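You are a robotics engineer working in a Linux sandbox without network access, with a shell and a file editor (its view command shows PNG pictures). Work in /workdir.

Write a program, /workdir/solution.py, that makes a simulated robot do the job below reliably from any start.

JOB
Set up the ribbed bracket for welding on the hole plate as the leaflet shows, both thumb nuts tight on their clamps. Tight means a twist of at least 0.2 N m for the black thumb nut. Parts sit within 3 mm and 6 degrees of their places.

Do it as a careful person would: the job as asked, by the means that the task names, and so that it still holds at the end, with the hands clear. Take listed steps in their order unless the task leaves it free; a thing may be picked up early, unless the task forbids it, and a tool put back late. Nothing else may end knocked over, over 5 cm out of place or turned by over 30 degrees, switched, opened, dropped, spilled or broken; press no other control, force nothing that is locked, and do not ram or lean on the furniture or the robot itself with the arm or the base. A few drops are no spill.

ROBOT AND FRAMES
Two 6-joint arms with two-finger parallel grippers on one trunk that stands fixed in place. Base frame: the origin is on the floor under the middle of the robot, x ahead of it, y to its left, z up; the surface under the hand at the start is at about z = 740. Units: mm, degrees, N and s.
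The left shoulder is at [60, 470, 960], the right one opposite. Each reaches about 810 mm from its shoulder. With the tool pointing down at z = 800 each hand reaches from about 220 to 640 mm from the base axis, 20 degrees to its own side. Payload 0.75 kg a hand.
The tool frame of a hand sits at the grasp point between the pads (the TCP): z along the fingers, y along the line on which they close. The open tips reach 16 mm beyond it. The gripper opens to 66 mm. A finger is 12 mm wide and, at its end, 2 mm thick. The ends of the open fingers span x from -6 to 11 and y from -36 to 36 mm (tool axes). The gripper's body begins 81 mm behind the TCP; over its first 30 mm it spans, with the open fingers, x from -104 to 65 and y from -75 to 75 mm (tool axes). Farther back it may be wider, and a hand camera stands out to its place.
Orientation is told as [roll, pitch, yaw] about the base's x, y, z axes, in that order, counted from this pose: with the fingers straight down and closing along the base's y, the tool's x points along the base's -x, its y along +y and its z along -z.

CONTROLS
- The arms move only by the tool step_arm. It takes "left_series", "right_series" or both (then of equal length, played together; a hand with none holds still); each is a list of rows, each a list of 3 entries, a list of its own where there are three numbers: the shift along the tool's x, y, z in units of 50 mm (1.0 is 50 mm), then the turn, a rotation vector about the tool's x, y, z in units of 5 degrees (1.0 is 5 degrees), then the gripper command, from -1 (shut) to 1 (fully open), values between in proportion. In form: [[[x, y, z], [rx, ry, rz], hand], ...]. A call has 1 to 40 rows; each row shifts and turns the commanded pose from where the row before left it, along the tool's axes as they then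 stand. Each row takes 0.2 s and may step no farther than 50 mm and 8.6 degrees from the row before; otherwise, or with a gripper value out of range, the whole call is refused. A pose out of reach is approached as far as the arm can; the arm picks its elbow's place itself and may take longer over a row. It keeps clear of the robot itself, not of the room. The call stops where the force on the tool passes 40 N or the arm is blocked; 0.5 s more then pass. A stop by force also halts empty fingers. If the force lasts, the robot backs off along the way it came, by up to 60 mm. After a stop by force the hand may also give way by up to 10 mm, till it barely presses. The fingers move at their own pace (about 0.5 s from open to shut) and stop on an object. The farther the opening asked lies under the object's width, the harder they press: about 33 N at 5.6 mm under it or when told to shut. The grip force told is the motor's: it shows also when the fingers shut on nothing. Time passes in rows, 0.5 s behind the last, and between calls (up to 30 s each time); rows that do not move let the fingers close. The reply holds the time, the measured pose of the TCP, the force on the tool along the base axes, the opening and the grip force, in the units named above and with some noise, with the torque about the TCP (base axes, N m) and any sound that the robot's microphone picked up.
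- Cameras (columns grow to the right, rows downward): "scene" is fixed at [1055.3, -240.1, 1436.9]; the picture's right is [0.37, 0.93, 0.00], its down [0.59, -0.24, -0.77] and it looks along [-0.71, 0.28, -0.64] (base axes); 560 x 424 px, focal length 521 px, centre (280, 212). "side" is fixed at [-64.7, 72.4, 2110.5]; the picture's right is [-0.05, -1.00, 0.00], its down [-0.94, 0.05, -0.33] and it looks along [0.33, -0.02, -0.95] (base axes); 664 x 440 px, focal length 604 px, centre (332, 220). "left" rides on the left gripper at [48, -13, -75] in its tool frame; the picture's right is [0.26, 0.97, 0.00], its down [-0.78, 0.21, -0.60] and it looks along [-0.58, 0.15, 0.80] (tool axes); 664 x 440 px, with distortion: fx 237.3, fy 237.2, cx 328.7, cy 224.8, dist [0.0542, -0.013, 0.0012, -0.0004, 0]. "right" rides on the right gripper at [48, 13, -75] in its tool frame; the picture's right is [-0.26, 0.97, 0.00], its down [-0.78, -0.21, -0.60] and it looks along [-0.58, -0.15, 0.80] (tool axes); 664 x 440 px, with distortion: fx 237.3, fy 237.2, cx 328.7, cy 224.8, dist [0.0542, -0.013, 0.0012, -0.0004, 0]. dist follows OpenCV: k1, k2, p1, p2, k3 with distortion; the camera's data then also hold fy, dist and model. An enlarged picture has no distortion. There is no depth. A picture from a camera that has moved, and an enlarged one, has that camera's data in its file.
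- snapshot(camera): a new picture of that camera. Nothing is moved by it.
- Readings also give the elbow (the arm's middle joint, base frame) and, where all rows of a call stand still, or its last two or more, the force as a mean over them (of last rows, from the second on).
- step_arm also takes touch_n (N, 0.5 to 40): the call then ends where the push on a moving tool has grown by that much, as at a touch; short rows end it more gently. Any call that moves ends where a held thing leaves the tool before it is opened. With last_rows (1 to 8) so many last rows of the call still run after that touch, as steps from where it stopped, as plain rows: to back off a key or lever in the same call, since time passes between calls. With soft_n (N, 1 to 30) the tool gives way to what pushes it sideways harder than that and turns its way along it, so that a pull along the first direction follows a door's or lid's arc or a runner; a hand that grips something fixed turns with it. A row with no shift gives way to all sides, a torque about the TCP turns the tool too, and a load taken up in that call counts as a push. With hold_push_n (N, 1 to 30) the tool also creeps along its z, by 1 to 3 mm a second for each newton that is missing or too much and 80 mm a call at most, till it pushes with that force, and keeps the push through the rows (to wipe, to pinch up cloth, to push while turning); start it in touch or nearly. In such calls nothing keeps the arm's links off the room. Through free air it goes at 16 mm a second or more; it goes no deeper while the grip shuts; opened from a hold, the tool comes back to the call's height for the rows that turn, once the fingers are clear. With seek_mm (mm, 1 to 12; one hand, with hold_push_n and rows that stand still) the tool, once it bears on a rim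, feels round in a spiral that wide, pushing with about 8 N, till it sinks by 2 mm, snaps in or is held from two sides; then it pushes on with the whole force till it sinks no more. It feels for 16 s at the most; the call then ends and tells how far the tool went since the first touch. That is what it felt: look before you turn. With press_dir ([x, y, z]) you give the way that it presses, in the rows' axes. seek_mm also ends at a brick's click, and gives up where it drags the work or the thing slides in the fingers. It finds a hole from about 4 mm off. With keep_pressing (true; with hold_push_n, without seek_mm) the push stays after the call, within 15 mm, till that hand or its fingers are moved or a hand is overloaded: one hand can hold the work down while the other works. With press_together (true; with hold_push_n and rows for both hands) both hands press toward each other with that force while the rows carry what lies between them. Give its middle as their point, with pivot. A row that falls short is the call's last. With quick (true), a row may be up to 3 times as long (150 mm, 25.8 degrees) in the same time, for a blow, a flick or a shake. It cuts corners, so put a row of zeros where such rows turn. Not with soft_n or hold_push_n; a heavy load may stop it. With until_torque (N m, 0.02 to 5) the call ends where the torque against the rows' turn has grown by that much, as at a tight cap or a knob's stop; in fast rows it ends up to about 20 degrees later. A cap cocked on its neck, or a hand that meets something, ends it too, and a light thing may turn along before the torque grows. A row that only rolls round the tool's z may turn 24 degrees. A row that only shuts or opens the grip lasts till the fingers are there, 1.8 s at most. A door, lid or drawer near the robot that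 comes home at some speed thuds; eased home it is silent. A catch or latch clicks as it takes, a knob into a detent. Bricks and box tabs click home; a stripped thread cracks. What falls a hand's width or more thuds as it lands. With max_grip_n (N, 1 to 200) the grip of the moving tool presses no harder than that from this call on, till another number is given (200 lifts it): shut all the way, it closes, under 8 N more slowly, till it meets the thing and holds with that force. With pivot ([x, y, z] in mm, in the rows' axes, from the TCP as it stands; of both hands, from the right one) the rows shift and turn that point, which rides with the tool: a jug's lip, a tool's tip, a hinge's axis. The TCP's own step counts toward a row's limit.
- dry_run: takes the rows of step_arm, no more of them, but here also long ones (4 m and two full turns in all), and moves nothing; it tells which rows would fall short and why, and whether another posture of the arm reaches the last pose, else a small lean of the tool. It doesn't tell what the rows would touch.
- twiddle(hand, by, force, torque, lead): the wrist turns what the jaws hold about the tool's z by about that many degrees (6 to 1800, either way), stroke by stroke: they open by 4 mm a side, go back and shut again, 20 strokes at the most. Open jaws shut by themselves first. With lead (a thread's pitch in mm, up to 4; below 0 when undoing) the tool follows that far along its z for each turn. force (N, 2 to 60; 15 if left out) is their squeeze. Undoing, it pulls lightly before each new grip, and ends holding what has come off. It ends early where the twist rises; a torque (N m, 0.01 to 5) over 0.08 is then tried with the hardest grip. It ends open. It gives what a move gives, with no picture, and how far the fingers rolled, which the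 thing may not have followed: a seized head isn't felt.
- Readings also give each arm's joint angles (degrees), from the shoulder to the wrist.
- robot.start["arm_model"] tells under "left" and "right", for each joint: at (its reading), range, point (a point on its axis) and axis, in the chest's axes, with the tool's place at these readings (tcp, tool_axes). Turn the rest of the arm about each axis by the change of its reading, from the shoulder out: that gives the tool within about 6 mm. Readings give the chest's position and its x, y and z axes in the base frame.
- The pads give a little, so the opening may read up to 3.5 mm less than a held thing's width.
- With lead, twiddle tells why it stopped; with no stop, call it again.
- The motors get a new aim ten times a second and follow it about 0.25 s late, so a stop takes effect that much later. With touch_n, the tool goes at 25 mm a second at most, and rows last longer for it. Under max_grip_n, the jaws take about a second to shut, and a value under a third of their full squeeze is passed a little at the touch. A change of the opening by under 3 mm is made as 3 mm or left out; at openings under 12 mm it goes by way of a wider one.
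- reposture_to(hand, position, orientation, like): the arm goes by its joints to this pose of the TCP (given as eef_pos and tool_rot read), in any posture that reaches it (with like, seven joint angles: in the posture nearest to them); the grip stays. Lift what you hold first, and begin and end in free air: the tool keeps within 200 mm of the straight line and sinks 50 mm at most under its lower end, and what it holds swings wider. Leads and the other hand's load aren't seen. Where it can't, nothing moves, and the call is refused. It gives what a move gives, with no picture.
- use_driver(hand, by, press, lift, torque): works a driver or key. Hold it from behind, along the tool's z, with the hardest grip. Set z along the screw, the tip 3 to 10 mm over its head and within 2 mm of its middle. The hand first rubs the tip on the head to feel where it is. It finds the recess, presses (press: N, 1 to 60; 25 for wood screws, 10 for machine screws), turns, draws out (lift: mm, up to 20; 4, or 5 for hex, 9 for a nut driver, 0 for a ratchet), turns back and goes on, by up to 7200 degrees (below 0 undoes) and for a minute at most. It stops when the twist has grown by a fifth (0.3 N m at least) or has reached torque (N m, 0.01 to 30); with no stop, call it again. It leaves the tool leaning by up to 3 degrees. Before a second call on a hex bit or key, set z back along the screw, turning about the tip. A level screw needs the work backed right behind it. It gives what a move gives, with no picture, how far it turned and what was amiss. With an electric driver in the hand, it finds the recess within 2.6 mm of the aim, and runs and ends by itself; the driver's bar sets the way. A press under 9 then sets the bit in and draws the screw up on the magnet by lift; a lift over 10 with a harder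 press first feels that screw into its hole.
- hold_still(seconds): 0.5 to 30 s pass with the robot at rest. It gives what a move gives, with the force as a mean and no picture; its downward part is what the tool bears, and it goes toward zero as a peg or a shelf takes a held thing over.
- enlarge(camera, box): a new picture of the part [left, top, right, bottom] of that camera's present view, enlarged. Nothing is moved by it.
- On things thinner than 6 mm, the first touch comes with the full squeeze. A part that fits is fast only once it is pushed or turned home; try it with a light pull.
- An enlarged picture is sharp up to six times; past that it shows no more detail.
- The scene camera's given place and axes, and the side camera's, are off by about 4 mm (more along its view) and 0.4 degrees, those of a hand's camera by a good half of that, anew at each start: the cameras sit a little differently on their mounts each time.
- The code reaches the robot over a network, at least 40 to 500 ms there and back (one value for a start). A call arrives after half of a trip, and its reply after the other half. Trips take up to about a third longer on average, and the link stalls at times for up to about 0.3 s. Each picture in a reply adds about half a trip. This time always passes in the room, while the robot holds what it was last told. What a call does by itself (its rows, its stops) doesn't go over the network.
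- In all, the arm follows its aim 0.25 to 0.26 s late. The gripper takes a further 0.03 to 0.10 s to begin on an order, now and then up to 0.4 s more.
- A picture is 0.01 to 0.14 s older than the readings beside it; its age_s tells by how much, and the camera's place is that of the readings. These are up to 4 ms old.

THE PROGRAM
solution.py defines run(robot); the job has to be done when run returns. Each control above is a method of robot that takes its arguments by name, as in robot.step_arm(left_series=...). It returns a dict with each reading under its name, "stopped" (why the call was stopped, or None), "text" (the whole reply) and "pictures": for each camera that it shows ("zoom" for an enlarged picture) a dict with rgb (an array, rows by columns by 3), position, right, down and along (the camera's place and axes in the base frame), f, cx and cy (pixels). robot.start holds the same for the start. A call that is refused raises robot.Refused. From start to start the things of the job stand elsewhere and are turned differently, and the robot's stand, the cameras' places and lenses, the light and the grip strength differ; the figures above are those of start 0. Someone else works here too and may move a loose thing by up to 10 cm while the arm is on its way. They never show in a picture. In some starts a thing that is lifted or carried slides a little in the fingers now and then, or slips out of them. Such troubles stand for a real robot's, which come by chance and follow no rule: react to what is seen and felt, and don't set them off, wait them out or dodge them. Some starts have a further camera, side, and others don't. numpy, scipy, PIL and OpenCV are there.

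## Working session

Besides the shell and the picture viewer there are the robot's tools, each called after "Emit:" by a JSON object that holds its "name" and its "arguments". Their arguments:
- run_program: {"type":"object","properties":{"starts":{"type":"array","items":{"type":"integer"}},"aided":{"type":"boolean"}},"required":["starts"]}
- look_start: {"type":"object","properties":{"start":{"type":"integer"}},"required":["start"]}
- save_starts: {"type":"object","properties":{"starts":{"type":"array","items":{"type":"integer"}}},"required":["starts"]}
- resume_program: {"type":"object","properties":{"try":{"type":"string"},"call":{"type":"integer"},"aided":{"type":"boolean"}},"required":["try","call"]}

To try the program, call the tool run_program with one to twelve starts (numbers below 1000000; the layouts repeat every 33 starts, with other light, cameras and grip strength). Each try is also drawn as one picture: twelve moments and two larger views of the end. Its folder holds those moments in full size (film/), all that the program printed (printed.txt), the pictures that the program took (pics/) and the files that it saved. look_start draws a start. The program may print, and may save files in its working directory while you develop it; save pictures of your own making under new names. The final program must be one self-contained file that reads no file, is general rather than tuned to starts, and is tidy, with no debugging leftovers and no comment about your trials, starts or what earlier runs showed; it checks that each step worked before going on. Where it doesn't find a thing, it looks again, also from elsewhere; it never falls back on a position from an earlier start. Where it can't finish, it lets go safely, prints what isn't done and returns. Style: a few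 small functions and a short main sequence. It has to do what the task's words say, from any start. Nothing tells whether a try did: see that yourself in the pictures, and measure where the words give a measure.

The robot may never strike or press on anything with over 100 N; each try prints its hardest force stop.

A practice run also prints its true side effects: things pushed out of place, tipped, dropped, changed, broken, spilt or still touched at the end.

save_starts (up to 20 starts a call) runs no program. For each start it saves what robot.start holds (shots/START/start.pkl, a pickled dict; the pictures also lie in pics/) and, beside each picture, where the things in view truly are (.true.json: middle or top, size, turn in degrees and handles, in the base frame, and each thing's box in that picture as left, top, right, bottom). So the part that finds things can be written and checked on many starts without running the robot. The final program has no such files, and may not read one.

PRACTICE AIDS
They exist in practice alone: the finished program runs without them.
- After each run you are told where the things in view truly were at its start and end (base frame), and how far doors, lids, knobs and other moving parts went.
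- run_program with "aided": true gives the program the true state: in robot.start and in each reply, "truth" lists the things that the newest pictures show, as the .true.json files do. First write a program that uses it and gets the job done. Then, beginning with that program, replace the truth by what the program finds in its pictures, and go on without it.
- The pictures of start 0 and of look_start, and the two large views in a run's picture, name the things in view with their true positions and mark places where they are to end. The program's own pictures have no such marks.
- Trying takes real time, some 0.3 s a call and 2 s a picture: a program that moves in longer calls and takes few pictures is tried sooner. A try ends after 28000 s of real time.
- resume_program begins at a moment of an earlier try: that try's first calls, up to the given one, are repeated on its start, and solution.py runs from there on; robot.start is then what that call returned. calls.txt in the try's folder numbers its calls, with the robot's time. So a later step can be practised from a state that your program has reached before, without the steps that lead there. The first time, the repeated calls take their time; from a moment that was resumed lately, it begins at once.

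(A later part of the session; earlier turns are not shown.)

```bash
cd /workdir; cat src/a_geometry.py src/b_things.py
```

```text
"""Sets up the ribbed bracket on the hole plate, as the leaflet shows.

Things are found by laying edge models of them on camera pictures. All poses are 4 x 4 matrices in the station's
frame: origin in the middle of the hole plate's top, x away from the robot, y along the plate, z up; mm and degrees.
"""
import copy
import itertools
import re
from contextlib import suppress
from functools import partial

import cv2
import numpy as np
from numpy.linalg import inv, norm
from scipy.spatial import ConvexHull, cKDTree
from scipy.spatial.transform import Rotation

# ---------------------------------------------------------------- poses

UP = np.array([0.0, 0.0, 1.0])
SAME = np.eye(4)


def rot(vector):
    return Rotation.from_rotvec(np.radians(vector)).as_matrix()


def rotvec(matrix):
    return np.degrees(Rotation.from_matrix(matrix).as_rotvec())


def frame(axes=np.eye(3), origin=(0, 0, 0)):
    pose = np.eye(4)
    pose[:3, :3], pose[:3, 3] = axes, origin
    return pose


def shift(*offset):
    return frame(origin=offset)


def turn(axis, degrees):
    """A turn about axis 0, 1 or 2; an array of angles gives an array of turns."""
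    radians, i, j = np.radians(degrees), (axis + 1) % 3, (axis + 2) % 3
    pose = np.tile(SAME, (*np.shape(radians), 1, 1))
    pose[..., i, i] = pose[..., j, j] = np.cos(radians)
    pose[..., j, i], pose[..., i, j] = np.sin(radians), -np.sin(radians)
    return pose


def apply(pose, points):
    """The points moved by a pose, or by each of an array of poses."""
    origin = pose[..., None, :3, 3] if pose.ndim > 2 else pose[:3, 3]
    return np.asarray(points, float) @ np.swapaxes(pose[..., :3, :3], -1, -2) + origin


def unit(vectors):
    return vectors / np.maximum(norm(vectors, axis=-1, keepdims=True), 1e-9)


def motion(step, about=np.zeros(3)):
    """The motion of a step (shift, rotation vector) that turns about the given point."""
    return frame(rot(step[3:]), about + step[:3]) @ shift(*-about)


def gap(start, end):
    """The step (shift, rotation vector) that leads from one pose to another."""
    return np.r_[end[:3, 3] - start[:3, 3], rotvec(end[:3, :3] @ start[:3, :3].T)]


def angle(a, b):
    return np.degrees(np.arccos(np.clip((a * b).sum(-1), -1, 1)))


def ramp(value, start, full):
    """0 up to start, 1 at full, and growing on from there."""
    return np.maximum((value - start) / (full - start), 0)


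def doubt(shifts, turns, axes=SAME):
    """A spread: one column for each way in which a pose may be off by one sigma, along and about the given axes."""
    return np.kron(np.eye(2), axes[:3, :3]) * np.r_[np.broadcast_to(shifts, 3), np.broadcast_to(turns, 3)]


# ---------------------------------------------------------------- shapes

def outline(length, width, radius=0.0, x=0.0, y=0.0):
    """A rectangle with rounded corners, anticlockwise."""
    steps = np.linspace(0, 90, 7) if radius else [45]
    return np.array([(x + sx * (length / 2 - radius) + radius * np.cos(np.radians(90 * k + a)),
                      y + sy * (width / 2 - radius) + radius * np.sin(np.radians(90 * k + a)))
                     for k, (sx, sy) in enumerate([(1, 1), (-1, 1), (-1, -1), (1, -1)]) for a in steps])


def circle(diameter, x=0.0, y=0.0):
    a = np.linspace(0, 2 * np.pi, 40, endpoint=False)
    return np.c_[x + diameter / 2 * np.cos(a), y + diameter / 2 * np.sin(a)]


def side_normals(loop):
    along = unit(np.roll(loop, -1, 0) - loop)
    return np.c_[along[:, 1], -along[:, 0], np.zeros(len(loop))]


def inset(loop, by):
    after = side_normals(loop)[:, :2]
    before = np.roll(after, 1, 0)
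    return loop - by * (after + before) / (1 + (after * before).sum(1, keepdims=True))


class Slab:
    """Loops (points, lower chamfer, upper chamfer) extruded from z0 to z1; all but the first are holes."""
    CELL, RIM = 0.2, 8.0

    def __init__(self, loops, z0, z1, place=SAME):
        self.loops = [(p if i == 0 else p[::-1], lo, hi) for i, (p, lo, hi) in enumerate(loops)]
        self.z0, self.z1, self.place = z0, z1, place
        self.low, self.high = np.r_[loops[0][0].min(0), z0], np.r_[loops[0][0].max(0), z1]
        self.fields = [self.field([inset(p, (lo, 0, hi)[k]) for p, lo, hi in self.loops]) for k in range(3)]

    def field(self, loops):
        size = np.ceil((self.high - self.low + 2 * self.RIM)[:2] / self.CELL).astype(int) + 1
        solid = np.zeros(size[::-1], np.uint8)
        corners = [np.round((p - self.low[:2] + self.RIM) / self.CELL * 16).astype(np.int32) for p in loops]
        cv2.fillPoly(solid, corners, 1, shift=4)
        return (cv2.distanceTransform(1 - solid, cv2.DIST_L2, 5) - cv2.distanceTransform(solid, cv2.DIST_L2, 5)) * self.CELL

    def distance(self, points):
        """Signed distance of points given in the slab's own frame."""
        flat = points[..., :2] - self.low[:2] + self.RIM
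        near = np.clip(flat, 0, (np.array(self.fields[0].shape[::-1]) - 1) * self.CELL)
        col, row = np.moveaxis(np.round(near / self.CELL).astype(int), -1, 0)
        lower, middle, upper = (f[row, col] for f in self.fields)
        under, over = self.z0 - points[..., 2], points[..., 2] - self.z1
        return np.maximum.reduce([middle + norm(flat - near, axis=-1), under, over,
                                  (lower + under) * 0.707, (upper + over) * 0.707])

    def hides(self, points, eye):
        """Which of the points it hides from the eye (both in its own frame)."""
        rays = eye - points + 1e-9
        a, b = (self.low - points) / rays, (self.high - points) / rays
        enter, leave = np.minimum(a, b).max(1).clip(0), np.maximum(a, b).min(1).clip(None, 1)
        hidden = enter < leave
        share = enter[hidden, None] + (leave - enter)[hidden, None] * np.linspace(0.12, 0.995, 14) ** 2
        hidden[hidden] = (self.distance(points[hidden, None] + share[..., None] * rays[hidden, None]) < -0.05).any(1)
        return hidden

    def solid(self):
        """Points that fill it, 2 mm apart at most."""
        axes = [np.linspace(lo + 0.2, hi - 0.2, int((hi - lo) / 2) + 2) for lo, hi in zip(self.low, self.high)]
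        points = np.stack(np.meshgrid(*axes), -1).reshape(-1, 3)
        return apply(self.place, points[self.distance(points) < 0.4])

    def edges(self, spacing):
        """Samples of its edges, as rows of: point, tangent, the two faces' normals, 1 for a crease."""
        rows = []
        for loop, lo, hi in self.loops:
            walls = side_normals(loop)
            for z, chamfer, cap in ((self.z0, lo, -UP), (self.z1, hi, UP)):
                caps, bevels = np.tile(cap, (len(loop), 1)), unit(walls + cap)
                rims = [(0, 0, walls, caps)] if not chamfer else [(chamfer, 0, bevels, caps), (0, chamfer, walls, bevels)]
                for inward, back, first, second in rims:
                    rows.append(rim_samples(inset(loop, inward), z - cap[2] * back, first, second, spacing))
            height = self.z1 - hi - self.z0 - lo
            count = max(1, round(height / spacing))
            for z in self.z0 + lo + height * (np.arange(count) + 0.5) / count:
                before = np.roll(walls, 1, 0)
                rows.append(np.c_[loop, np.full(len(loop), z), np.tile(UP, (len(loop), 1)), walls, before,
                                  (walls * before).sum(1) < 0.85])
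        rows = np.vstack(rows)
        axes = [rows[:, k:k + 3] @ self.place[:3, :3].T for k in (3, 6, 9)]
        return np.c_[apply(self.place, rows[:, :3]), *axes, rows[:, 12]]


def rim_samples(loop, z, first, second, spacing):
    sides = np.roll(loop, -1, 0) - loop
    lengths = norm(sides, axis=1)
    ends = np.cumsum(lengths)
    count = max(12, round(ends[-1] / spacing))
    at = (np.arange(count) + 0.37) * ends[-1] / count
    k = np.searchsorted(ends, at)
    points = loop[k] + unit(sides[k]) * (at - ends[k] + lengths[k])[:, None]
    return np.c_[points, np.full(count, z), unit(sides[k]), np.zeros(count), first[k], second[k], np.ones(count)]


class Shape:
    """A rigid body made of slabs."""

    def __init__(self, *slabs, spacing=1.2):
        self.slabs = slabs
        self.edges = np.vstack([slab.edges(spacing) for slab in slabs])
        self.solid = np.vstack([slab.solid() for slab in slabs])
        self.corners = self.edges[ConvexHull(self.edges[:, :3]).vertices, :3]
        self.middle = self.solid.mean(0)
        self.radius = norm(self.corners - self.middle, axis=1).max()

    def distance(self, points):
        return np.min([slab.distance(apply(inv(slab.place), points)) for slab in self.slabs], axis=0)

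    def hides(self, pose, points, eye):
        backs = [inv(pose @ slab.place) for slab in self.slabs]
        return np.any([slab.hides(apply(b, points), apply(b, eye)) for slab, b in zip(self.slabs, backs)], axis=0)


def hull_points(corners, spacing):
    """Points that cover the surface of the corners' convex hull."""
    points = [corners]
    for a, b, c in corners[ConvexHull(corners).simplices]:
        count = int(norm([a - b, b - c, c - a], axis=1).max() / spacing) + 1
        shares = np.array([(i, j) for i in range(count + 1) for j in range(count + 1 - i)]) / count
        points.append(a + shares @ [b - a, c - a])
    points = np.vstack(points)
    return points[np.unique(np.round(points / spacing), axis=0, return_index=True)[1]]


# ---------------------------------------------------------------- the gripper (tool axes)

TIP = np.array([3.0, 0.0, 16.0])
OPEN = 66.0
FINGER = [(16, -2, 8, 0, 3), (-15, -13.5, 14.5, 3, 16.5), (-34, -21, 19, 4.8, 22), (-43, -26, 28, 5.7, 24),
          (-53, -30, 29, 6.5, 25), (-72, -25, 22, 7, 26)]  # sections: z, x from, x to, y from, y to
BODY = [([(-26, -72), (24, -72), (32, -94), (32, -101), (-36, -101), (-36, -94)], 76),
        ([(-40, -100), (-104, -92), (-116, -118), (-74, -139), (-40, -133)], 25),
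        ([(20, -86), (46, -75), (57, -69), (66, -84), (52, -93), (20, -93)], 22),
        ([(-36, -101), (20, -101), (38, -135), (38, -200), (-30, -200)], 32)]  # outlines in x and z, half widths
FINGER_BLOCKS = [(np.array([(x, side * y, z) for z, *span in pair for x in span[:2] for y in span[2:]], float), side)
                 for pair in zip(FINGER, FINGER[1:]) for side in (-1, 1)]
BLOCKS = FINGER_BLOCKS + [(np.array([(x, y, z) for x, z in loop for y in (-half, half)], float), 0) for loop, half in BODY]
SKIN = np.vstack([np.c_[points, np.full(len(points), side)] for corners, side in BLOCKS
                  for points in [hull_points(corners, np.interp(corners[:, 2].max(), [-100, -30, 16], [18, 10, 4]))]])
SKIN_ROOM = np.minimum((TIP[2] - SKIN[:, 2]) * 0.06, 6)


def gripper_skin(opening):
    """Points on the gripper at an opening, or at each of an array of openings."""
    return SKIN[:, :3] + np.multiply.outer(opening, np.outer(SKIN[:, 3], [0, 0.5, 0]))


HULL = gripper_skin(OPEN)[ConvexHull(gripper_skin(OPEN)).vertices]


class Fingertips:
    """The edges of the open fingertips that the hand's own camera sees; it can be fitted like a Shape."""

    def __init__(self):
        lines = [((7.8, 0, 16), (-1.6, 0, 16), 12), ((-1.6, 0, 16), (-21.9, 5.6, -40), 50), ((7.8, 3.1, 16), (14.2, 16.4, -15), 30)]
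        rows = []
        for side, (start, end, count) in itertools.product((-1, 1), lines):
            start, end = ((np.array(p) + [0, OPEN / 2, 0]) * [1, side, 1] for p in (start, end))
            rows += [np.r_[start + share * (end - start), unit(end - start), UP, -UP, 1] for share in np.linspace(0.08, 0.92, count)]
        self.edges = np.array(rows)

    def hides(self, pose, points, eye):
        return np.zeros(len(points), bool)


# ---------------------------------------------------------------- the station and the parts

TABLE = -25.0
ACROSS, BOTH_WAYS = turn(2, 90), turn(2, [90, -90])
ON_EDGE = turn(0, 90)
DOWN = turn(1, 180)
STUD_HEIGHT = 28.6

HOLE_PLATE = Shape(Slab([(outline(140, 290, 5), 0, 0)] + [(circle(16.3, x, y), 0, 1.05) for x in (-50, 0, 50)
                                                          for y in range(-125, 126, 50) if x or abs(y) < 100], TABLE, 0),
                   *(Slab([(circle(8, 0, y), 0, 1.1)], 0, STUD_HEIGHT) for y in (-125, 125)), spacing=2)
RACK_SLOTS = {"web": [shift(-20, 290, -15.5) @ ACROSS], "rib": [shift(58, 290 + y, -20) for y in (-66, -22, 22, 66)]}
FURNITURE = [(25, 290, 150, 200, 5), (-20, 290, 14, 112, 24), *((58, 290 + y, 58, 14, 22) for y in (-66, -22, 22, 66)),
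             (-140, 220, 44, 220, 10), (-150, 35.5, 93, 19, 10), (-15, -265, 300, 16, 10), (-15, -355, 300, 16, 10)]  # x, y, sizes
FURNITURE_BLOCKS = [np.array([(*corner, TABLE + z) for corner in outline(length, width, 0, x, y) for z in (0, height)])
                    for x, y, length, width, height in FURNITURE]
LEAFLET_BLOCK = np.array([(x, y, z) for x, z in ((230, TABLE), (330, TABLE), (350, 200)) for y in (-260, 260)])
TABLE_AREA = np.array([(-250, -560), (290, 560)])


def plate_shape(length, thickness, hole, hole_at, slotted):
    holes = [(circle(hole, x), 0.75, 0.75) for x in (-hole_at, hole_at)]
    slots = [(outline(20.4, 4.4, 0, x), 0.75, 0.75) for x in (-32, 32) if slotted]
    return Shape(Slab([(outline(length, 56, 5), 0, 0), *holes, *slots], 0, thickness), spacing=1.6)


def sheet_shape(half):
    """An upright sheet, 4 mm thick, from the right half of its outline."""
    half = np.array(half, float)
    return Shape(Slab([(np.vstack([half, half[::-1] * [-1, 1]]), 0.15, 0.15)], -1.95, 1.95, ON_EDGE))


def web_shape():
    tab = [(22, 0), (22, -3.5), (23, -4.5), (41, -4.5), (42, -3.5), (42, 0)]
    slot = [(3.7, 50), (2.3, 48.6), (2.3, 24.7), (-2.3, 24.7), (-2.3, 48.6), (-3.7, 50)]
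    return sheet_shape([*tab, (62, 0), (62, 50), *((48 + x, z) for x, z in slot), *((x, 50 - z) for x, z in tab[::-1]),
                        *((16 + x, z) for x, z in slot)])


class Grasp:
    """A way to hold a part: the tool's pose in the part's frame, the width held and what speaks against it.

    With a roll, the tool comes at the part askew, and the part tilts into line as the fingers close.
    """

    def __init__(self, point, closing, pitch, depth, width, cost, slack=13, roll=0):
        self.pose, self.approach = (shift(*point) @ closing @ turn(0, askew) @ turn(1, pitch) @ DOWN @ shift(*(depth * UP - TIP))
                                    for askew in (0, roll))
        self.point, self.width, self.cost = np.array(point, float), width, cost
        self.opening = min(width + slack, OPEN)

    def slipped(self, pose):
        """The same grasp with the tool in another pose on the part."""
        grasp = copy.copy(self)
        grasp.pose = grasp.approach = pose
        return grasp


def pinches(point, width, depth=3.0, closing=SAME, cost=0.0, pitches=range(-180, 180, 10)):
    """Grasps that close along the y of the closing axes, leaning about that line by each of the pitches."""
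    return [Grasp(point, closing, pitch, depth, width, cost) for pitch in pitches]


def nips(top, width, closing=SAME):
    """Shallow, leaning grasps at a part's top, for where the fingers have no room to get further down."""
    return [Grasp(top + higher * UP, closing, side * pitch, 4.5, width, 3 + higher, 9)
            for higher in (-2.5, 0, 2) for side in (-1, 1) for pitch in range(25, 56, 5)]


def edge_pinches(point, width, thickness, closing=SAME, cost=0.0):
    """Grasps across a plate from the z side of the closing axes, the fingertips level with its far face or past it."""
    return [Grasp(point, closing, pitch, (thickness / 2 + past - 5 * abs(np.sin(lean))) / np.cos(lean), width, cost + shallow, 16)
            for pitch in range(-55, 56, 5) for lean in [np.radians(pitch)] for past, shallow in ((-0.6, 3), (3, 0.5), (5.5, 0))]


class Kind:
    """What is known of a kind of part.

    turns: its symmetries; rests: the attitudes in which it can lie, the usual one first; entry: the height over its
    place at which it meets its mate; play: the sideways error allowed there; drop: how far it may slide down by itself;
    holes: the middles of the holes in its upper face.
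    """

    def __init__(self, name, shape, mass, tint, turns, rests, grasps, entry, play, drop=0.0, holes=()):
        self.name, self.shape, self.mass, self.tint, self.turns = name, shape, mass, tint, np.array(turns)
        self.entry, self.play, self.drop, self.holes = entry, play, drop, np.reshape(holes, (-1, 3))
        self.flat = shape.radius > 35
        self.rests = [self.stood(rest) for rest in rests]
        self.height = apply(self.rests[0], shape.corners)[:, 2].max()
        self.grasps = [grasp for grasp in grasps if self.admits(grasp)]
        self.costs = np.array([grasp.cost for grasp in self.grasps])

    def stood(self, attitude):
        """The pose in an attitude with the middle over the origin and the lowest corner level with it."""
        return shift(*-apply(attitude, self.shape.middle)[:2], -apply(attitude, self.shape.corners)[:, 2].min()) @ attitude

    def admits(self, grasp):
        skin = apply(grasp.pose, gripper_skin(grasp.width + 3))
        return (self.shape.distance(skin) > 0.3 + SKIN_ROOM * (SKIN[:, 3] == 0)).all()


def plate_kind(name, length, thickness, hole, hole_at, mass, tint, entry, play, drop):
    grasps = [grasp for x in (0, -7, 7, -14, 14, -24, 24)
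              for grasp in edge_pinches((x, 0, thickness / 2), 56, thickness, cost=(x / 12) ** 2)]
    return Kind(name, plate_shape(length, thickness, hole, hole_at, tint == "steel"), mass, tint, HALF_TURNS, [SAME], grasps,
                entry, play, drop, holes=[(x, 0, thickness) for x in (-hole_at, hole_at)])


def sheet_grasps(places, spans):
    """Grasps by the faces at the given places, and by the edges (closing axes, width) for a sheet that lies flat."""
    faces = [grasp for x, z in places
             for grasp in pinches((x, 0, z), 4, 5, cost=abs(x) / 30, pitches=np.arange(-90, 91, 5) + 180 * (z < 25))]
    return faces + [grasp for closing, width in spans for side in (0, 180)
                    for grasp in edge_pinches((0, 0, 25), width, 4, ON_EDGE @ turn(0, side) @ closing, cost=3)[::3]]


def round_grasps(diameter, middle, top):
    askew = [Grasp((top - lower) * UP, turn(2, yaw), side * pitch, 4.5, diameter, 7 - lower, 8, roll) for lower in (0, 2)
             for yaw in (0, 7.5) for side in (-1, 1) for pitch in range(30, 51, 5) for roll in (-10, 10)]
    return (pinches(middle * UP, diameter, pitches=range(-110, 111, 5)) + pinches((top - 8) * UP, diameter, pitches=range(115, 246, 5))
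            + nips(top * UP, diameter) + askew)


def clamp_grasps():
    """Grasps across the strap clamp's width, length and thickness."""
    return (pinches((6, 0, 15.5), 24, 3) + pinches((6, 0, 15.5), 24, 3, turn(2, 180)) + nips(np.array([6, 0, 21]), 24)
            + [grasp for closing in HALF_TURNS for grasp in pinches((6, 0, 12), 24, 3, closing, 1, range(120, 241, 10))]
            + [grasp for closing in BOTH_WAYS for z in (15, 17.5) for grasp in pinches((8.5, 0, z), 55, 2, closing, 3)]
            + [grasp for side in (90, -90) for grasp in pinches((10, 0, 15), 12, 3, turn(0, side), cost=3)])


HALF_TURNS = turn(2, [0, 180])
SPINS = turn(2, np.arange(0, 360, 15))
TIPPED, LYING, UPTURNED = turn(1, [45, 90, 180])
FLAT, LEANING = turn(0, 90), turn(0, 62)

PIN = Kind("locating pin", Shape(Slab([(circle(16), 1.5, 1.5)], 0, 52)), 0.08, "brass",
           [*SPINS, *(shift(0, 0, 52) @ UPTURNED @ SPINS)], [SAME, LYING], pinches((0, 0, 40), 16, 4), 25, 1.4, drop=4)
COPPER = plate_kind("copper plate", 200, 4, 16.5, 75, 0.39, "copper", 27, 1.4, 6)
FOOT = plate_kind("foot plate", 200, 5, 16.5, 75, 0.41, "steel", 23, 1.4, 6)
TOP = plate_kind("top plate", 150, 6, 12.5, 59, 0.37, "steel", 4.5, 0.8, 0)
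CLAMP = Kind("strap clamp", Shape(Slab([(outline(55, 24, 3, 8.5), 0, 0), (circle(8.5), 0.6, 0.6)], 9, 21),
                                  Slab([(outline(8.5, 22, 0, -14.5), 0, 0)], 0, 9)), 0.1, "orange",
             [SAME], [turn(1, 11), turn(0, 90), turn(0, -90), UPTURNED, turn(1, -90)],
             clamp_grasps(), STUD_HEIGHT - 9, 1.1, 6, holes=[(0, 0, 21)])
NUT = Kind("thumb nut", Shape(Slab([(circle(27.4), 0, 0), (circle(8.4), 0, 0.5)], 5, 16),
                              Slab([(circle(18), 0, 0), (circle(8.4), 0.5, 0)], 0, 5)), 0.04, "black",
           SPINS, [SAME, TIPPED, LYING, UPTURNED], round_grasps(27.4, 11, 16), STUD_HEIGHT - 21, 0.8, holes=[(0, 0, 16)])
WEB = Kind("web", web_shape(), 0.19, "steel", HALF_TURNS, [FLAT, SAME, LYING],
           sheet_grasps([(0, 35), (-30, 37), (30, 37)], [(SAME, 50)]), 4.5, 0.8)
RIB = Kind("rib", sheet_shape([(2.3, 25.3), (2.3, 1.4), (3.7, 0), (27, 0), (27, 50)]), 0.08, "steel", HALF_TURNS,
           [FLAT, SAME, LYING, UPTURNED],
           sheet_grasps([(0, 39), (-13, 39), (13, 39), (-15, 11), (15, 11)], [(SAME, 50), *((way, 54) for way in BOTH_WAYS)]), 50, 1.0)
BOSS = Kind("weld boss", Shape(Slab([(circle(22), 0, 0.8), (circle(8), 0, 0.6)], 0, 14),
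                               Slab([(circle(12), 1.2, 0), (circle(8), 0.3, 0)], -6, 0)), 0.04, "steel",
            SPINS, [SAME, TIPPED, LYING, UPTURNED], round_grasps(22, 8, 14), 6, 1.0, holes=[(0, 0, 14)])

FLIPS = {kind: [motion(np.r_[0, 0, 0, vector], np.array(point)) for vector in vectors]  # turns that keep the outline
         for kind, point, vectors in ((NUT, (0, 0, 10.5), [(0, 180, 0)]), (BOSS, (0, 0, 7), [(0, 180, 0)]),
                                      (CLAMP, (8.5, 0, 15), 180 * np.eye(3)), (RIB, (0, 0, 25), np.outer([90, 180, 270], [0, 1, 0])))}
TELLTALES = {NUT: Shape(NUT.shape.slabs[1]), BOSS: Shape(BOSS.shape.slabs[1]), RIB: sheet_shape([(2.3, 0), (2.3, 25.3)]),
             CLAMP: Shape(CLAMP.shape.slabs[1], Slab([(circle(9.4), 0, 0)], 9, 21))}  # a collar, the slot, the heel and the hole

LEAFLET = [(PIN, [shift(0, y, TABLE) for y in (-75, 75)]),
           (COPPER, [ACROSS]),
           (FOOT, [shift(0, 0, 4) @ ACROSS]),
           (CLAMP, [shift(0, -125, 0) @ ACROSS, shift(0, 125, 0) @ inv(ACROSS)]),
           (NUT, [shift(0, y, 21) for y in (-125, 125)]),
           (WEB, [shift(0, 0, 9) @ ACROSS]),
           (RIB, [shift(0, y, 9) for y in (-48, -16, 16, 48)]),
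           (TOP, [shift(0, 0, 59) @ ACROSS]),
           (BOSS, [shift(0, y, 65) for y in (-59, 59)])]


class Part:
    """One part: its pose (None while it is lost), the pose that it was lost from, and the place that it is fitted in."""

    def __init__(self, kind):
        self.kind, self.failures, self.tight = kind, 0, False
        self.pose = self.last_pose = self.place = None

    def lose(self):
        self.pose, self.last_pose = None, self.pose if self.last_pose is None else self.last_pose

    def ground(self):
        """Raise a pose that was measured as reaching into the table."""
        if self.pose is not None:
            self.pose = shift(0, 0, max(TABLE - apply(self.pose, self.kind.shape.corners)[:, 2].min(), 0)) @ self.pose

    @property
    def body(self):
        return self.kind.shape, self.pose

    @property
    def middle(self):
        return apply(self.pose, self.kind.shape.middle)


def spins_freely(kind, pose):
    return len(kind.turns) > 2 and abs(pose[2, 2]) > 0.95


def on_edge(kind, pose):
    return kind in (WEB, RIB) and abs(pose[2, 1]) < 0.5


def in_rack(kind, pose):
    return any(max(misfit(kind, pose, slot)) < 12 for slot in RACK_SLOTS.get(kind.name, ()))


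def nearest_twin(kind, place, pose):
    """Of the poses that count as the place, the one nearest to the given pose."""
    twin = min(place @ kind.turns, key=lambda twin: norm(gap(twin, pose)[3:]))
    return twin @ turn(2, gap(SAME, inv(twin) @ pose)[5]) if spins_freely(kind, twin) else twin


def misfit(kind, pose, place):
    """How far a part's corners are from where they are in the place: sideways, and in height."""
    offsets = abs(apply(pose, kind.shape.corners) - apply(nearest_twin(kind, place, pose), kind.shape.corners))
    return norm(offsets[:, :2], axis=1).max(), offsets[:, 2].max()


def sits(part, place):
    return max(misfit(part.kind, part.pose, place)) < 2.5


def engaged(part, place):
    """Whether a part is on or in its mate, so that it only has to be pushed or screwed further down."""
    sideways, upward = (np.inf, np.inf) if place is None else misfit(part.kind, part.pose, place)
    return sideways < 4 and upward < part.kind.entry + (3 if part.kind is NUT else -6)


class Mishap(Exception):
    """A step did not go as planned."""


class Halt(Mishap):
    """The robot has stopped a move at so low a force that it may have been the joints' friction."""
```

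```bash
cd /workdir; cat src/d_arm.py
```

```text
# ---------------------------------------------------------------- the arms

UPPER_ARM, FOREARM = 305.8, 300.0
AXES, LINKS = (2, 1, 1, 0, 1, 0), (0, 0, UPPER_ARM, FOREARM, 0, 0)
HAND = frame([[0, 0, 1], [0, 1, 0], [-1, 0, 0]], (199.8, 0, 0))
JOINT_LOW, JOINT_HIGH = np.array([-110, -150, 19, -135, 11, -162]), np.array([110, -9.5, 152, 135, 119, 162])
JOINT_EASE = np.array([10, 10, 40, 50, 22, 30])
PARKED = np.array([0.0, -100, 105, 0, 85, 0])
MASSES = [(1, 200, 0.8), (2, 170, 0.7), (5, 80, 0.8)]  # link, mm along it, kg
BALLS = np.array([(1, x, 0, 0, 55) for x in range(60, 310, 60)] + [(2, x, 0, 0, 42) for x in range(50, 301, 50)]
                 + [(6, 0, 0, -2, 37), (6, 0, 0, -150, 48), (6, -75, 0, -112, 46)]
                 + [(6, 0, y, z, 42) for y in (-36, 36) for z in (-48, -90)])  # link, place on it, radius
SAG = np.array([0, 0.15, 0.135, 0.9, 0.5, 0])  # degrees per N m of the arm's own weight
GIVE = np.array([1.3, 0.28, 0.15, 1.0, 1.0, 5.5])  # degrees per N m of load
FRICTION = np.array([0.14, 0.15, 0.33, 0.12, 0.13, 0.07])  # degrees by which a joint trails
FRICTION_RISE = np.array([0, 0.09, 0, 0, 0, 0])  # more of them per N m
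MODEL_DOUBT = np.r_[8, 8, 8, 0.15, 0.15, 0.6, [2.0] * 6, 0, 0.05, 0.08, 0.15, 0.15, 0, 2, 2, 2, 0.4, 0.4, 0.4]
LOCAL_DOUBT = np.r_[[0.4] * 3, [0.12] * 3]


def chain(q):
    """The frames of the six joints and of the tool, from the shoulder."""
    frames = [SAME]
    for axis, link, degrees in zip(AXES, LINKS, np.moveaxis(q, -1, 0)):
        frames.append(frames[-1] @ shift(link, 0, 0) @ turn(axis, degrees))
    return np.stack([*frames[1:], frames[-1] @ HAND], -3)


def joints_for(tool):
    """The inverse of chain; out of reach the elbow comes out straight."""
    wrist = tool @ inv(HAND)
    x, y, z = np.moveaxis(wrist[..., :3, 3], -1, 0)
    reach = np.sqrt(x * x + y * y + z * z).clip(10, UPPER_ARM + FOREARM - 0.01)
    lift = np.arctan2(z, np.hypot(x, y)) + np.arccos((UPPER_ARM ** 2 + reach ** 2 - FOREARM ** 2) / (2 * UPPER_ARM * reach))
    bend = np.arccos((reach ** 2 - UPPER_ARM ** 2 - FOREARM ** 2) / (2 * UPPER_ARM * FOREARM))
    waist = np.arctan2(y, x)
    m = turn(1, np.degrees(lift - bend)) @ turn(2, -np.degrees(waist)) @ wrist
    return np.degrees(np.stack([waist, -lift, bend, np.arctan2(m[..., 1, 0], -m[..., 2, 0]),
                                np.arccos(m[..., 0, 0].clip(-1, 1)), np.arctan2(m[..., 0, 1], m[..., 0, 2])], -1))


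def torques(q, load):
    """Gravity's torques on the joints in N m: of the arm's own weight, and of a load in kg at the tool."""
    frames = chain(q)
    levers = np.stack([np.cross(UP, frames[..., k, :3, axis]) for k, axis in enumerate(AXES)], -2) * -0.00981

    def weight_at(link, along):
        point = frames[..., link, :3, 3] + along * frames[..., link, :3, 0]
        return ((point[..., None, :] - frames[..., :6, :3, 3]) * levers).sum(-1) * (np.arange(6) <= link)
    return sum(kg * weight_at(link, along) for link, along, kg in MASSES), load * weight_at(6, 0)


def strain(q):
    """How awkward a posture is: 0 at ease, endless beyond the joints' useful range."""
    room = np.minimum(q - JOINT_LOW, JOINT_HIGH - q)
    return np.where((room < 0).any(-1), np.inf, 3 * (ramp(-room, -JOINT_EASE, 0) ** 2).sum(-1))


def within_range(q):
    """Postures cut back to the joints' range; an arm that is too straight keeps its aim."""
    missing = (JOINT_LOW[2] - 2 - q[..., 2:3]).clip(0)
    return (q + missing * [0, -0.5, 1, 0, -0.5, 0]).clip(JOINT_LOW - 2, JOINT_HIGH + 2)


def stairs(start, path, straight):
    """A path in pieces such that, where the elbow is straighter than given, it waits while the shoulder rises.

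    If it bent at the same time, the friction of the two joints would read as a blow on the tool.
    """
    steps = np.diff(path, axis=0, prepend=[start])
    hard, pieces = (steps[:, 1] < -0.01) & (steps[:, 2] > 0.01) & (path[:, 2] < straight), []
    for rows in np.split(np.arange(len(path)), np.flatnonzero(np.diff(hard)) + 1):
        piece, before = path[rows], path[rows[0]] - steps[rows[0]]
        if hard[rows[0]]:
            pieces.append(piece + np.outer(piece[:, 2] - before[2], [0, 0, -1, 0, np.cos(np.radians(before[3])), 0]))
            piece = paced(np.array([pieces[-1][-1], piece[-1]]), 20)
        pieces.append(piece)
    return pieces


def paced(path, pace):
    """A path of the joints cut into rows of at most pace mm, with a gentle start and stop."""
    tools = chain(path)[:, 6]
    steps = inv(tools[:-1]) @ tools[1:]
    rows = np.maximum(norm(steps[:, :3, 3], axis=1) / pace, norm(rotvec(steps[:, :3, :3]), axis=1) / 7.5)
    lengths = np.r_[0, np.cumsum(rows + 1e-9)]
    count = min(int(lengths[-1]) + 3, int(3 * lengths[-1]) + 1)
    speeds = np.minimum(np.minimum(np.arange(count), np.arange(count)[::-1]) + 1, 3)
    return np.stack([np.interp(np.cumsum(speeds) / speeds.sum() * lengths[-1], lengths, joint) for joint in path.T], 1)


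def between(start, end, shares):
    step = gap(start, end)
    return np.array([frame(rot(share * step[3:]) @ start[:3, :3], start[:3, 3] + share * step[:3]) for share in shares])


class Arm:
    """One arm: a model of where its tool truly is, and a controller that allows for its sag and friction."""

    def __init__(self, robot, name):
        self.robot, self.name, self.side = robot, name, 1 if name == "left" else -1
        self.shoulder = shift(60, 470 * self.side, 960)
        self.base = shift(-500, 0, -765)
        self.command = self.part = self.grasp = self.hold = self.first_hold = self.other = None
        self.errors, self.covariance = np.zeros(30), np.diag(np.r_[MODEL_DOUBT, LOCAL_DOUBT] ** 2)
        self.trim, self.opening, self.load = np.zeros(6), OPEN, 0.0
        self.read(robot.start)
        self.checked_at, self.in_step = self.q, False
        self.mount = self.told_mount = inv(self.reading) @ camera_pose(robot.start["pictures"][name])

    def call(self, control, **arguments):
        """Use one of the robot's controls and take both arms' readings from the reply."""
        try:
            reply = getattr(self.robot, control)(**arguments)
        except self.robot.Refused as refusal:
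            raise Mishap(f"the {self.name} arm refused a move: {refusal}")
        self.read(reply)
        self.other.read(reply)
        short = "out of reach" in reply["text"]
        if reply["stopped"] or short:
            self.command = self.shoulder @ chain(self.q - SAG * torques(self.q, 0)[0])[6]
            self.trim, self.in_step = np.zeros(6), False
        for arm in (self, self.other):
            if arm.part and arm.width < arm.grasp.width / 2 - 0.5:
                part = arm.forget_part()
                part.lose()
                raise Mishap(f"the {part.kind.name} slipped out of the fingers")
        if short:
            raise Mishap(f"the {self.name} arm cannot reach there")
        if reply["stopped"]:
            hard = any(int(force) > 44 for force in re.findall(r"(\d+) N", reply["stopped"]))
            raise (Mishap if hard else Halt)(f"the {self.name} arm was {reply['stopped']}")

    def take_part(self, part, hold):
        self.part, self.hold, self.first_hold = part, hold, hold

    def forget_part(self):
        """Note that the held part is now on its own, where the hand has it."""
        part, self.part, self.load = self.part, None, 0.0
        part.pose = self.pose @ self.hold
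        return part

    def read(self, reply):
        axes = Rotation.from_euler("xyz", reply[self.name + "_tool_rot"], degrees=True).as_matrix()
        self.reading = frame(axes, reply[self.name + "_eef_pos"]) @ DOWN
        self.q = joints_for(inv(self.shoulder) @ self.reading)
        self.width, self.force = reply[self.name + "_gripper_width"], np.array(reply[self.name + "_contact_force"])
        self.twist = reply[self.name + "_torque"][2]

    def bends(self, q, errors):
        return errors[6:12] + errors[12:18] * sum(torques(q, self.load))

    def frames(self, q, errors=None):
        """Where the joints and the tool truly are at these readings."""
        errors = self.errors if errors is None else errors
        frames = motion(errors[:6]) @ self.base @ self.shoulder @ chain(q + self.bends(q, errors))
        frames[..., 6, :, :] = frames[..., 6, :, :] @ motion(errors[18:24] + errors[24:])
        return frames

    @property
    def pose(self):
        return self.frames(self.q)[6]

    def solve(self, tool):
        """The readings at which the tool truly has this pose."""
        errors = self.errors
        true = joints_for(inv(motion(errors[:6]) @ self.base @ self.shoulder) @ tool @ inv(motion(errors[18:24] + errors[24:])))
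        q = true - self.bends(true - errors[6:12], errors)
        return np.where(true[..., 2:3] < 5, true, q)

    def balls(self, q):
        """Centres and radii of balls that cover the arm and what it holds."""
        held = apply(self.hold, thinned(self.part.kind.shape.corners, 16)) if self.part else []
        balls = np.vstack([BALLS, *((6, *point, 12) for point in held)])
        frames = self.frames(q)[..., balls[:, 0].astype(int), :3, :]
        return (frames @ np.c_[balls[:, 1:4], np.ones(len(balls))][..., None])[..., 0], balls[:, 4]

    def blocks(self):
        """Sets of corners that cover the gripper and the forearm."""
        pose, cube = self.pose, 36 * np.array(list(itertools.product((-1, 1), repeat=3)))
        return ([apply(pose, corners + [0, side * self.width / 2, 0]) for corners, side in BLOCKS]
                + [centre + cube for centre in self.balls(self.q)[0][:11]])

    def picture(self, points):
        return picture_of(self.robot, self.name, self.pose @ self.mount, points)

    def find_fingertips(self):
        """Learn how the camera truly sits on the hand, from its own open fingertips."""
        tips = Fingertips()
        view = View(self.picture(apply(self.pose, tips.edges[:, :3] * 1.2)), self.told_mount)
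        found = fit(view, [(tips, SAME)], self.told_mount[:3, 3], doubt(2.5, 0.25))
        note("fingertips", self.name, found, view, [(tips, SAME)])  #D
        self.mount = inv(found.motion) @ self.told_mount
        return found.score > 0.6

    def sighting(self, errors, camera):
        """The step by which the world would seem moved, seen from the camera's pose, if the model had these errors."""
        return gap(SAME, camera @ inv(self.frames(self.q, errors)[6] @ self.mount))

    def sighting_rates(self, errors, camera):
        here = self.sighting(errors, camera)
        return np.array([self.sighting(errors + nudge, camera) - here for nudge in np.eye(30) * 0.01]).T / 0.01

    def register(self, view, bodies, others=(), least=0.4):
        """Fit the known bodies in the view; if they are there, correct the view's pose and the arm's model."""
        fade = np.r_[np.ones(24), [np.exp(-norm(self.q - self.checked_at) / 25)] * 6]
        start, covariance = self.errors * fade, self.covariance * np.outer(fade, fade)
        covariance[24:, 24:] += np.diag(LOCAL_DOUBT ** 2 * (1.1 - fade[24:] ** 2))
        rates = self.sighting_rates(start, view.pose)
        spread = 1.5 * np.linalg.cholesky(rates @ covariance @ rates.T)
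        found = fit(view, bodies, np.zeros(3), spread, others)
        note("register", self.name, found, view, bodies, others)  #D
        if found.score < least or found.count < 60:
            return False
        errors, noise = start, spread @ inv(found.weight) @ spread.T
        for _ in range(3):
            rates = self.sighting_rates(errors, view.pose)
            gain = covariance @ rates.T @ inv(rates @ covariance @ rates.T + noise)
            errors = start + gain @ (spread @ found.step - self.sighting(errors, view.pose) + rates @ (errors - start))
        self.errors, self.covariance, self.checked_at = errors, covariance - gain @ rates @ covariance, self.q
        view.pose = inv(found.motion) @ view.pose
        return True

    def reposture(self, q):
        """Go to a posture through free air; after that the commanded pose is known, unless the move was stopped."""
        self.command, self.trim, self.in_step = self.shoulder @ chain(self.neutral(q))[6], np.zeros(6), True
        angles = Rotation.from_matrix((self.command @ DOWN)[:3, :3]).as_euler("xyz", degrees=True)
        like = np.insert(q * [-self.side, 1, 1, -self.side, 1, -self.side] + [0, 78.8, 11.2, 0, 0, 0], 2, 0)
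        with suppress(Halt):
            self.call("reposture_to", hand=self.name, position=self.command[:3, 3].tolist(), orientation=angles.tolist(), like=like.tolist())

    def neutral(self, q, press=0.0):
        """The order that balances the arm at q, pressing down with so many newtons."""
        own, load = torques(q, self.load - press / 9.81)
        return q - SAG * own - GIVE * load

    def order(self, aims):
        """Send the arm through these joint orders, a row each."""
        rows, grip = [], float(2 * self.opening / OPEN - 1)
        for aim in self.shoulder @ chain(np.array(aims))[:, 6]:
            aim = motion(self.trim, aim[:3, 3]) @ aim
            step = gap(SAME, inv(self.command) @ aim)
            for pose in between(self.command, aim, np.linspace(0, 1, int(max(norm(step[:3]) / 49, norm(step[3:]) / 8.5)) + 2)[1:]):
                step, self.command = gap(SAME, inv(self.command) @ pose), pose
                rows.append([(step[:3] / 50).tolist(), (step[3:] / 5).tolist(), grip])
        for first in range(0, len(rows), 40):
            self.call("step_arm", **{self.name + "_series": rows[first:first + 40]})

    def stirred(self, path):
        """For each joint, how surely it has to move to follow a path."""
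        return np.tanh((abs(path - self.q).max(0) / 0.1) ** 3)

    def lead(self, path, press=0.0):
        """Lead the joints along a path, ahead of them by their friction.

        While the shoulder raises a load, an idle elbow leans into its friction the same way, or the load would read far too large.
        """
        ways = np.tanh(np.diff(path, axis=0, prepend=[self.q]) / 0.02)
        ways[-1] = np.tanh((path[-1] - (path[-4] if len(path) > 3 else self.q)) / 0.02)
        friction = FRICTION + FRICTION_RISE * abs(sum(torques(path, self.load)))
        ways *= self.stirred(path)
        if self.load > 0.15:
            ways[(ways[:, 1] < -0.5) & (ways[:, 2] < 0.5) & (path[:, 2] < 55), 2] = -1.2 if self.in_step else -2.2
        aims = self.neutral(path, press) + friction * ways
        self.order([*aims, aims[-1]])

    def climb(self, pieces, press):
        """Go along the pieces of a path; a shoulder that has fallen short in one of them does not strain on in the next."""
        asked = self.q[1]
        for piece in pieces:
            owed, asked = (piece[:, 1] > asked - 0.01) & (piece[:, 1] < self.q[1]), piece[-1, 1]
            piece[owed, 1] = self.q[1]
            self.lead(piece, press)

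    def learn(self, aim, stirred):
        """Trim later orders by a share of what the joints that moved through free air have missed their aim by."""
        miss = (aim - self.q).clip(-2, 2)
        step = (miss - (0.6 if self.in_step else 0.3) * miss.clip(-1, 1)) * stirred
        self.trim = self.trim + gap(*chain(np.array([self.q, self.q + step]))[:, 6])

    def follow(self, path, free=True, press=0.0):
        """Go along a path of the joints, more gently after a stop; in free air, learn from where they land."""
        before = self.q  #D
        stirred = self.stirred(path)
        for stops in range(4):
            try:
                self.climb(stairs(self.q, path, 44 + 15 * stops), press)
                break
            except Halt:
                if stops == 3:
                    raise
                path = paced(np.vstack([self.q, path[norm(path - self.q, axis=1).argmin():]]), 15 - 5 * stops)
        trace(self, before, path, free)  #D
        if free:
            self.learn(path[-1], stirred)

    def line(self, start, end):
        return self.solve(between(start, end, np.linspace(0, 1, 12)))

    def move(self, tool, pace=30.0, free=True, press=0.0):
        """Move the tool in a straight line."""
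        path = self.line(self.pose, tool)
        if abs(path - path.clip(JOINT_LOW, JOINT_HIGH)).max() > 6:
            raise Mishap(f"the {self.name} arm cannot reach there")
        self.follow(paced(path, pace), free, press)

    def settle(self, tool, points, sideways, upward, free=True):
        """Nudge the tool till the points on it are that near their places; tells the miss as a share of that."""
        for tries_left in (3, 2, 1, 0):
            misses = abs(apply(tool, points) - apply(self.pose, points))
            miss = max(norm(misses[:, :2], axis=1).max() / sideways, misses[:, 2].max() / upward)
            note("settle", self.name, tries_left, miss, gap(self.pose, tool))  #D
            if miss < 1 or not tries_left:
                return miss
            self.move(tool, 10, free)

    def relax(self):
        """Stay, with no more push on the joints than bears the arm and its load."""
        self.order([self.neutral(self.q)])

    def grip(self, opening):
        """Set the opening, and wait till the fingers are there or have met something."""
        self.opening, before = opening, self.width
        for _ in range(3):
            with suppress(Halt):
                if abs(self.width - opening) > 2:
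                    self.call("step_arm", **{self.name + "_series": [[[0, 0, 0], [0, 0, 0], float(2 * opening / OPEN - 1)]]})
                if abs(self.width - before) > 1:
                    return
```

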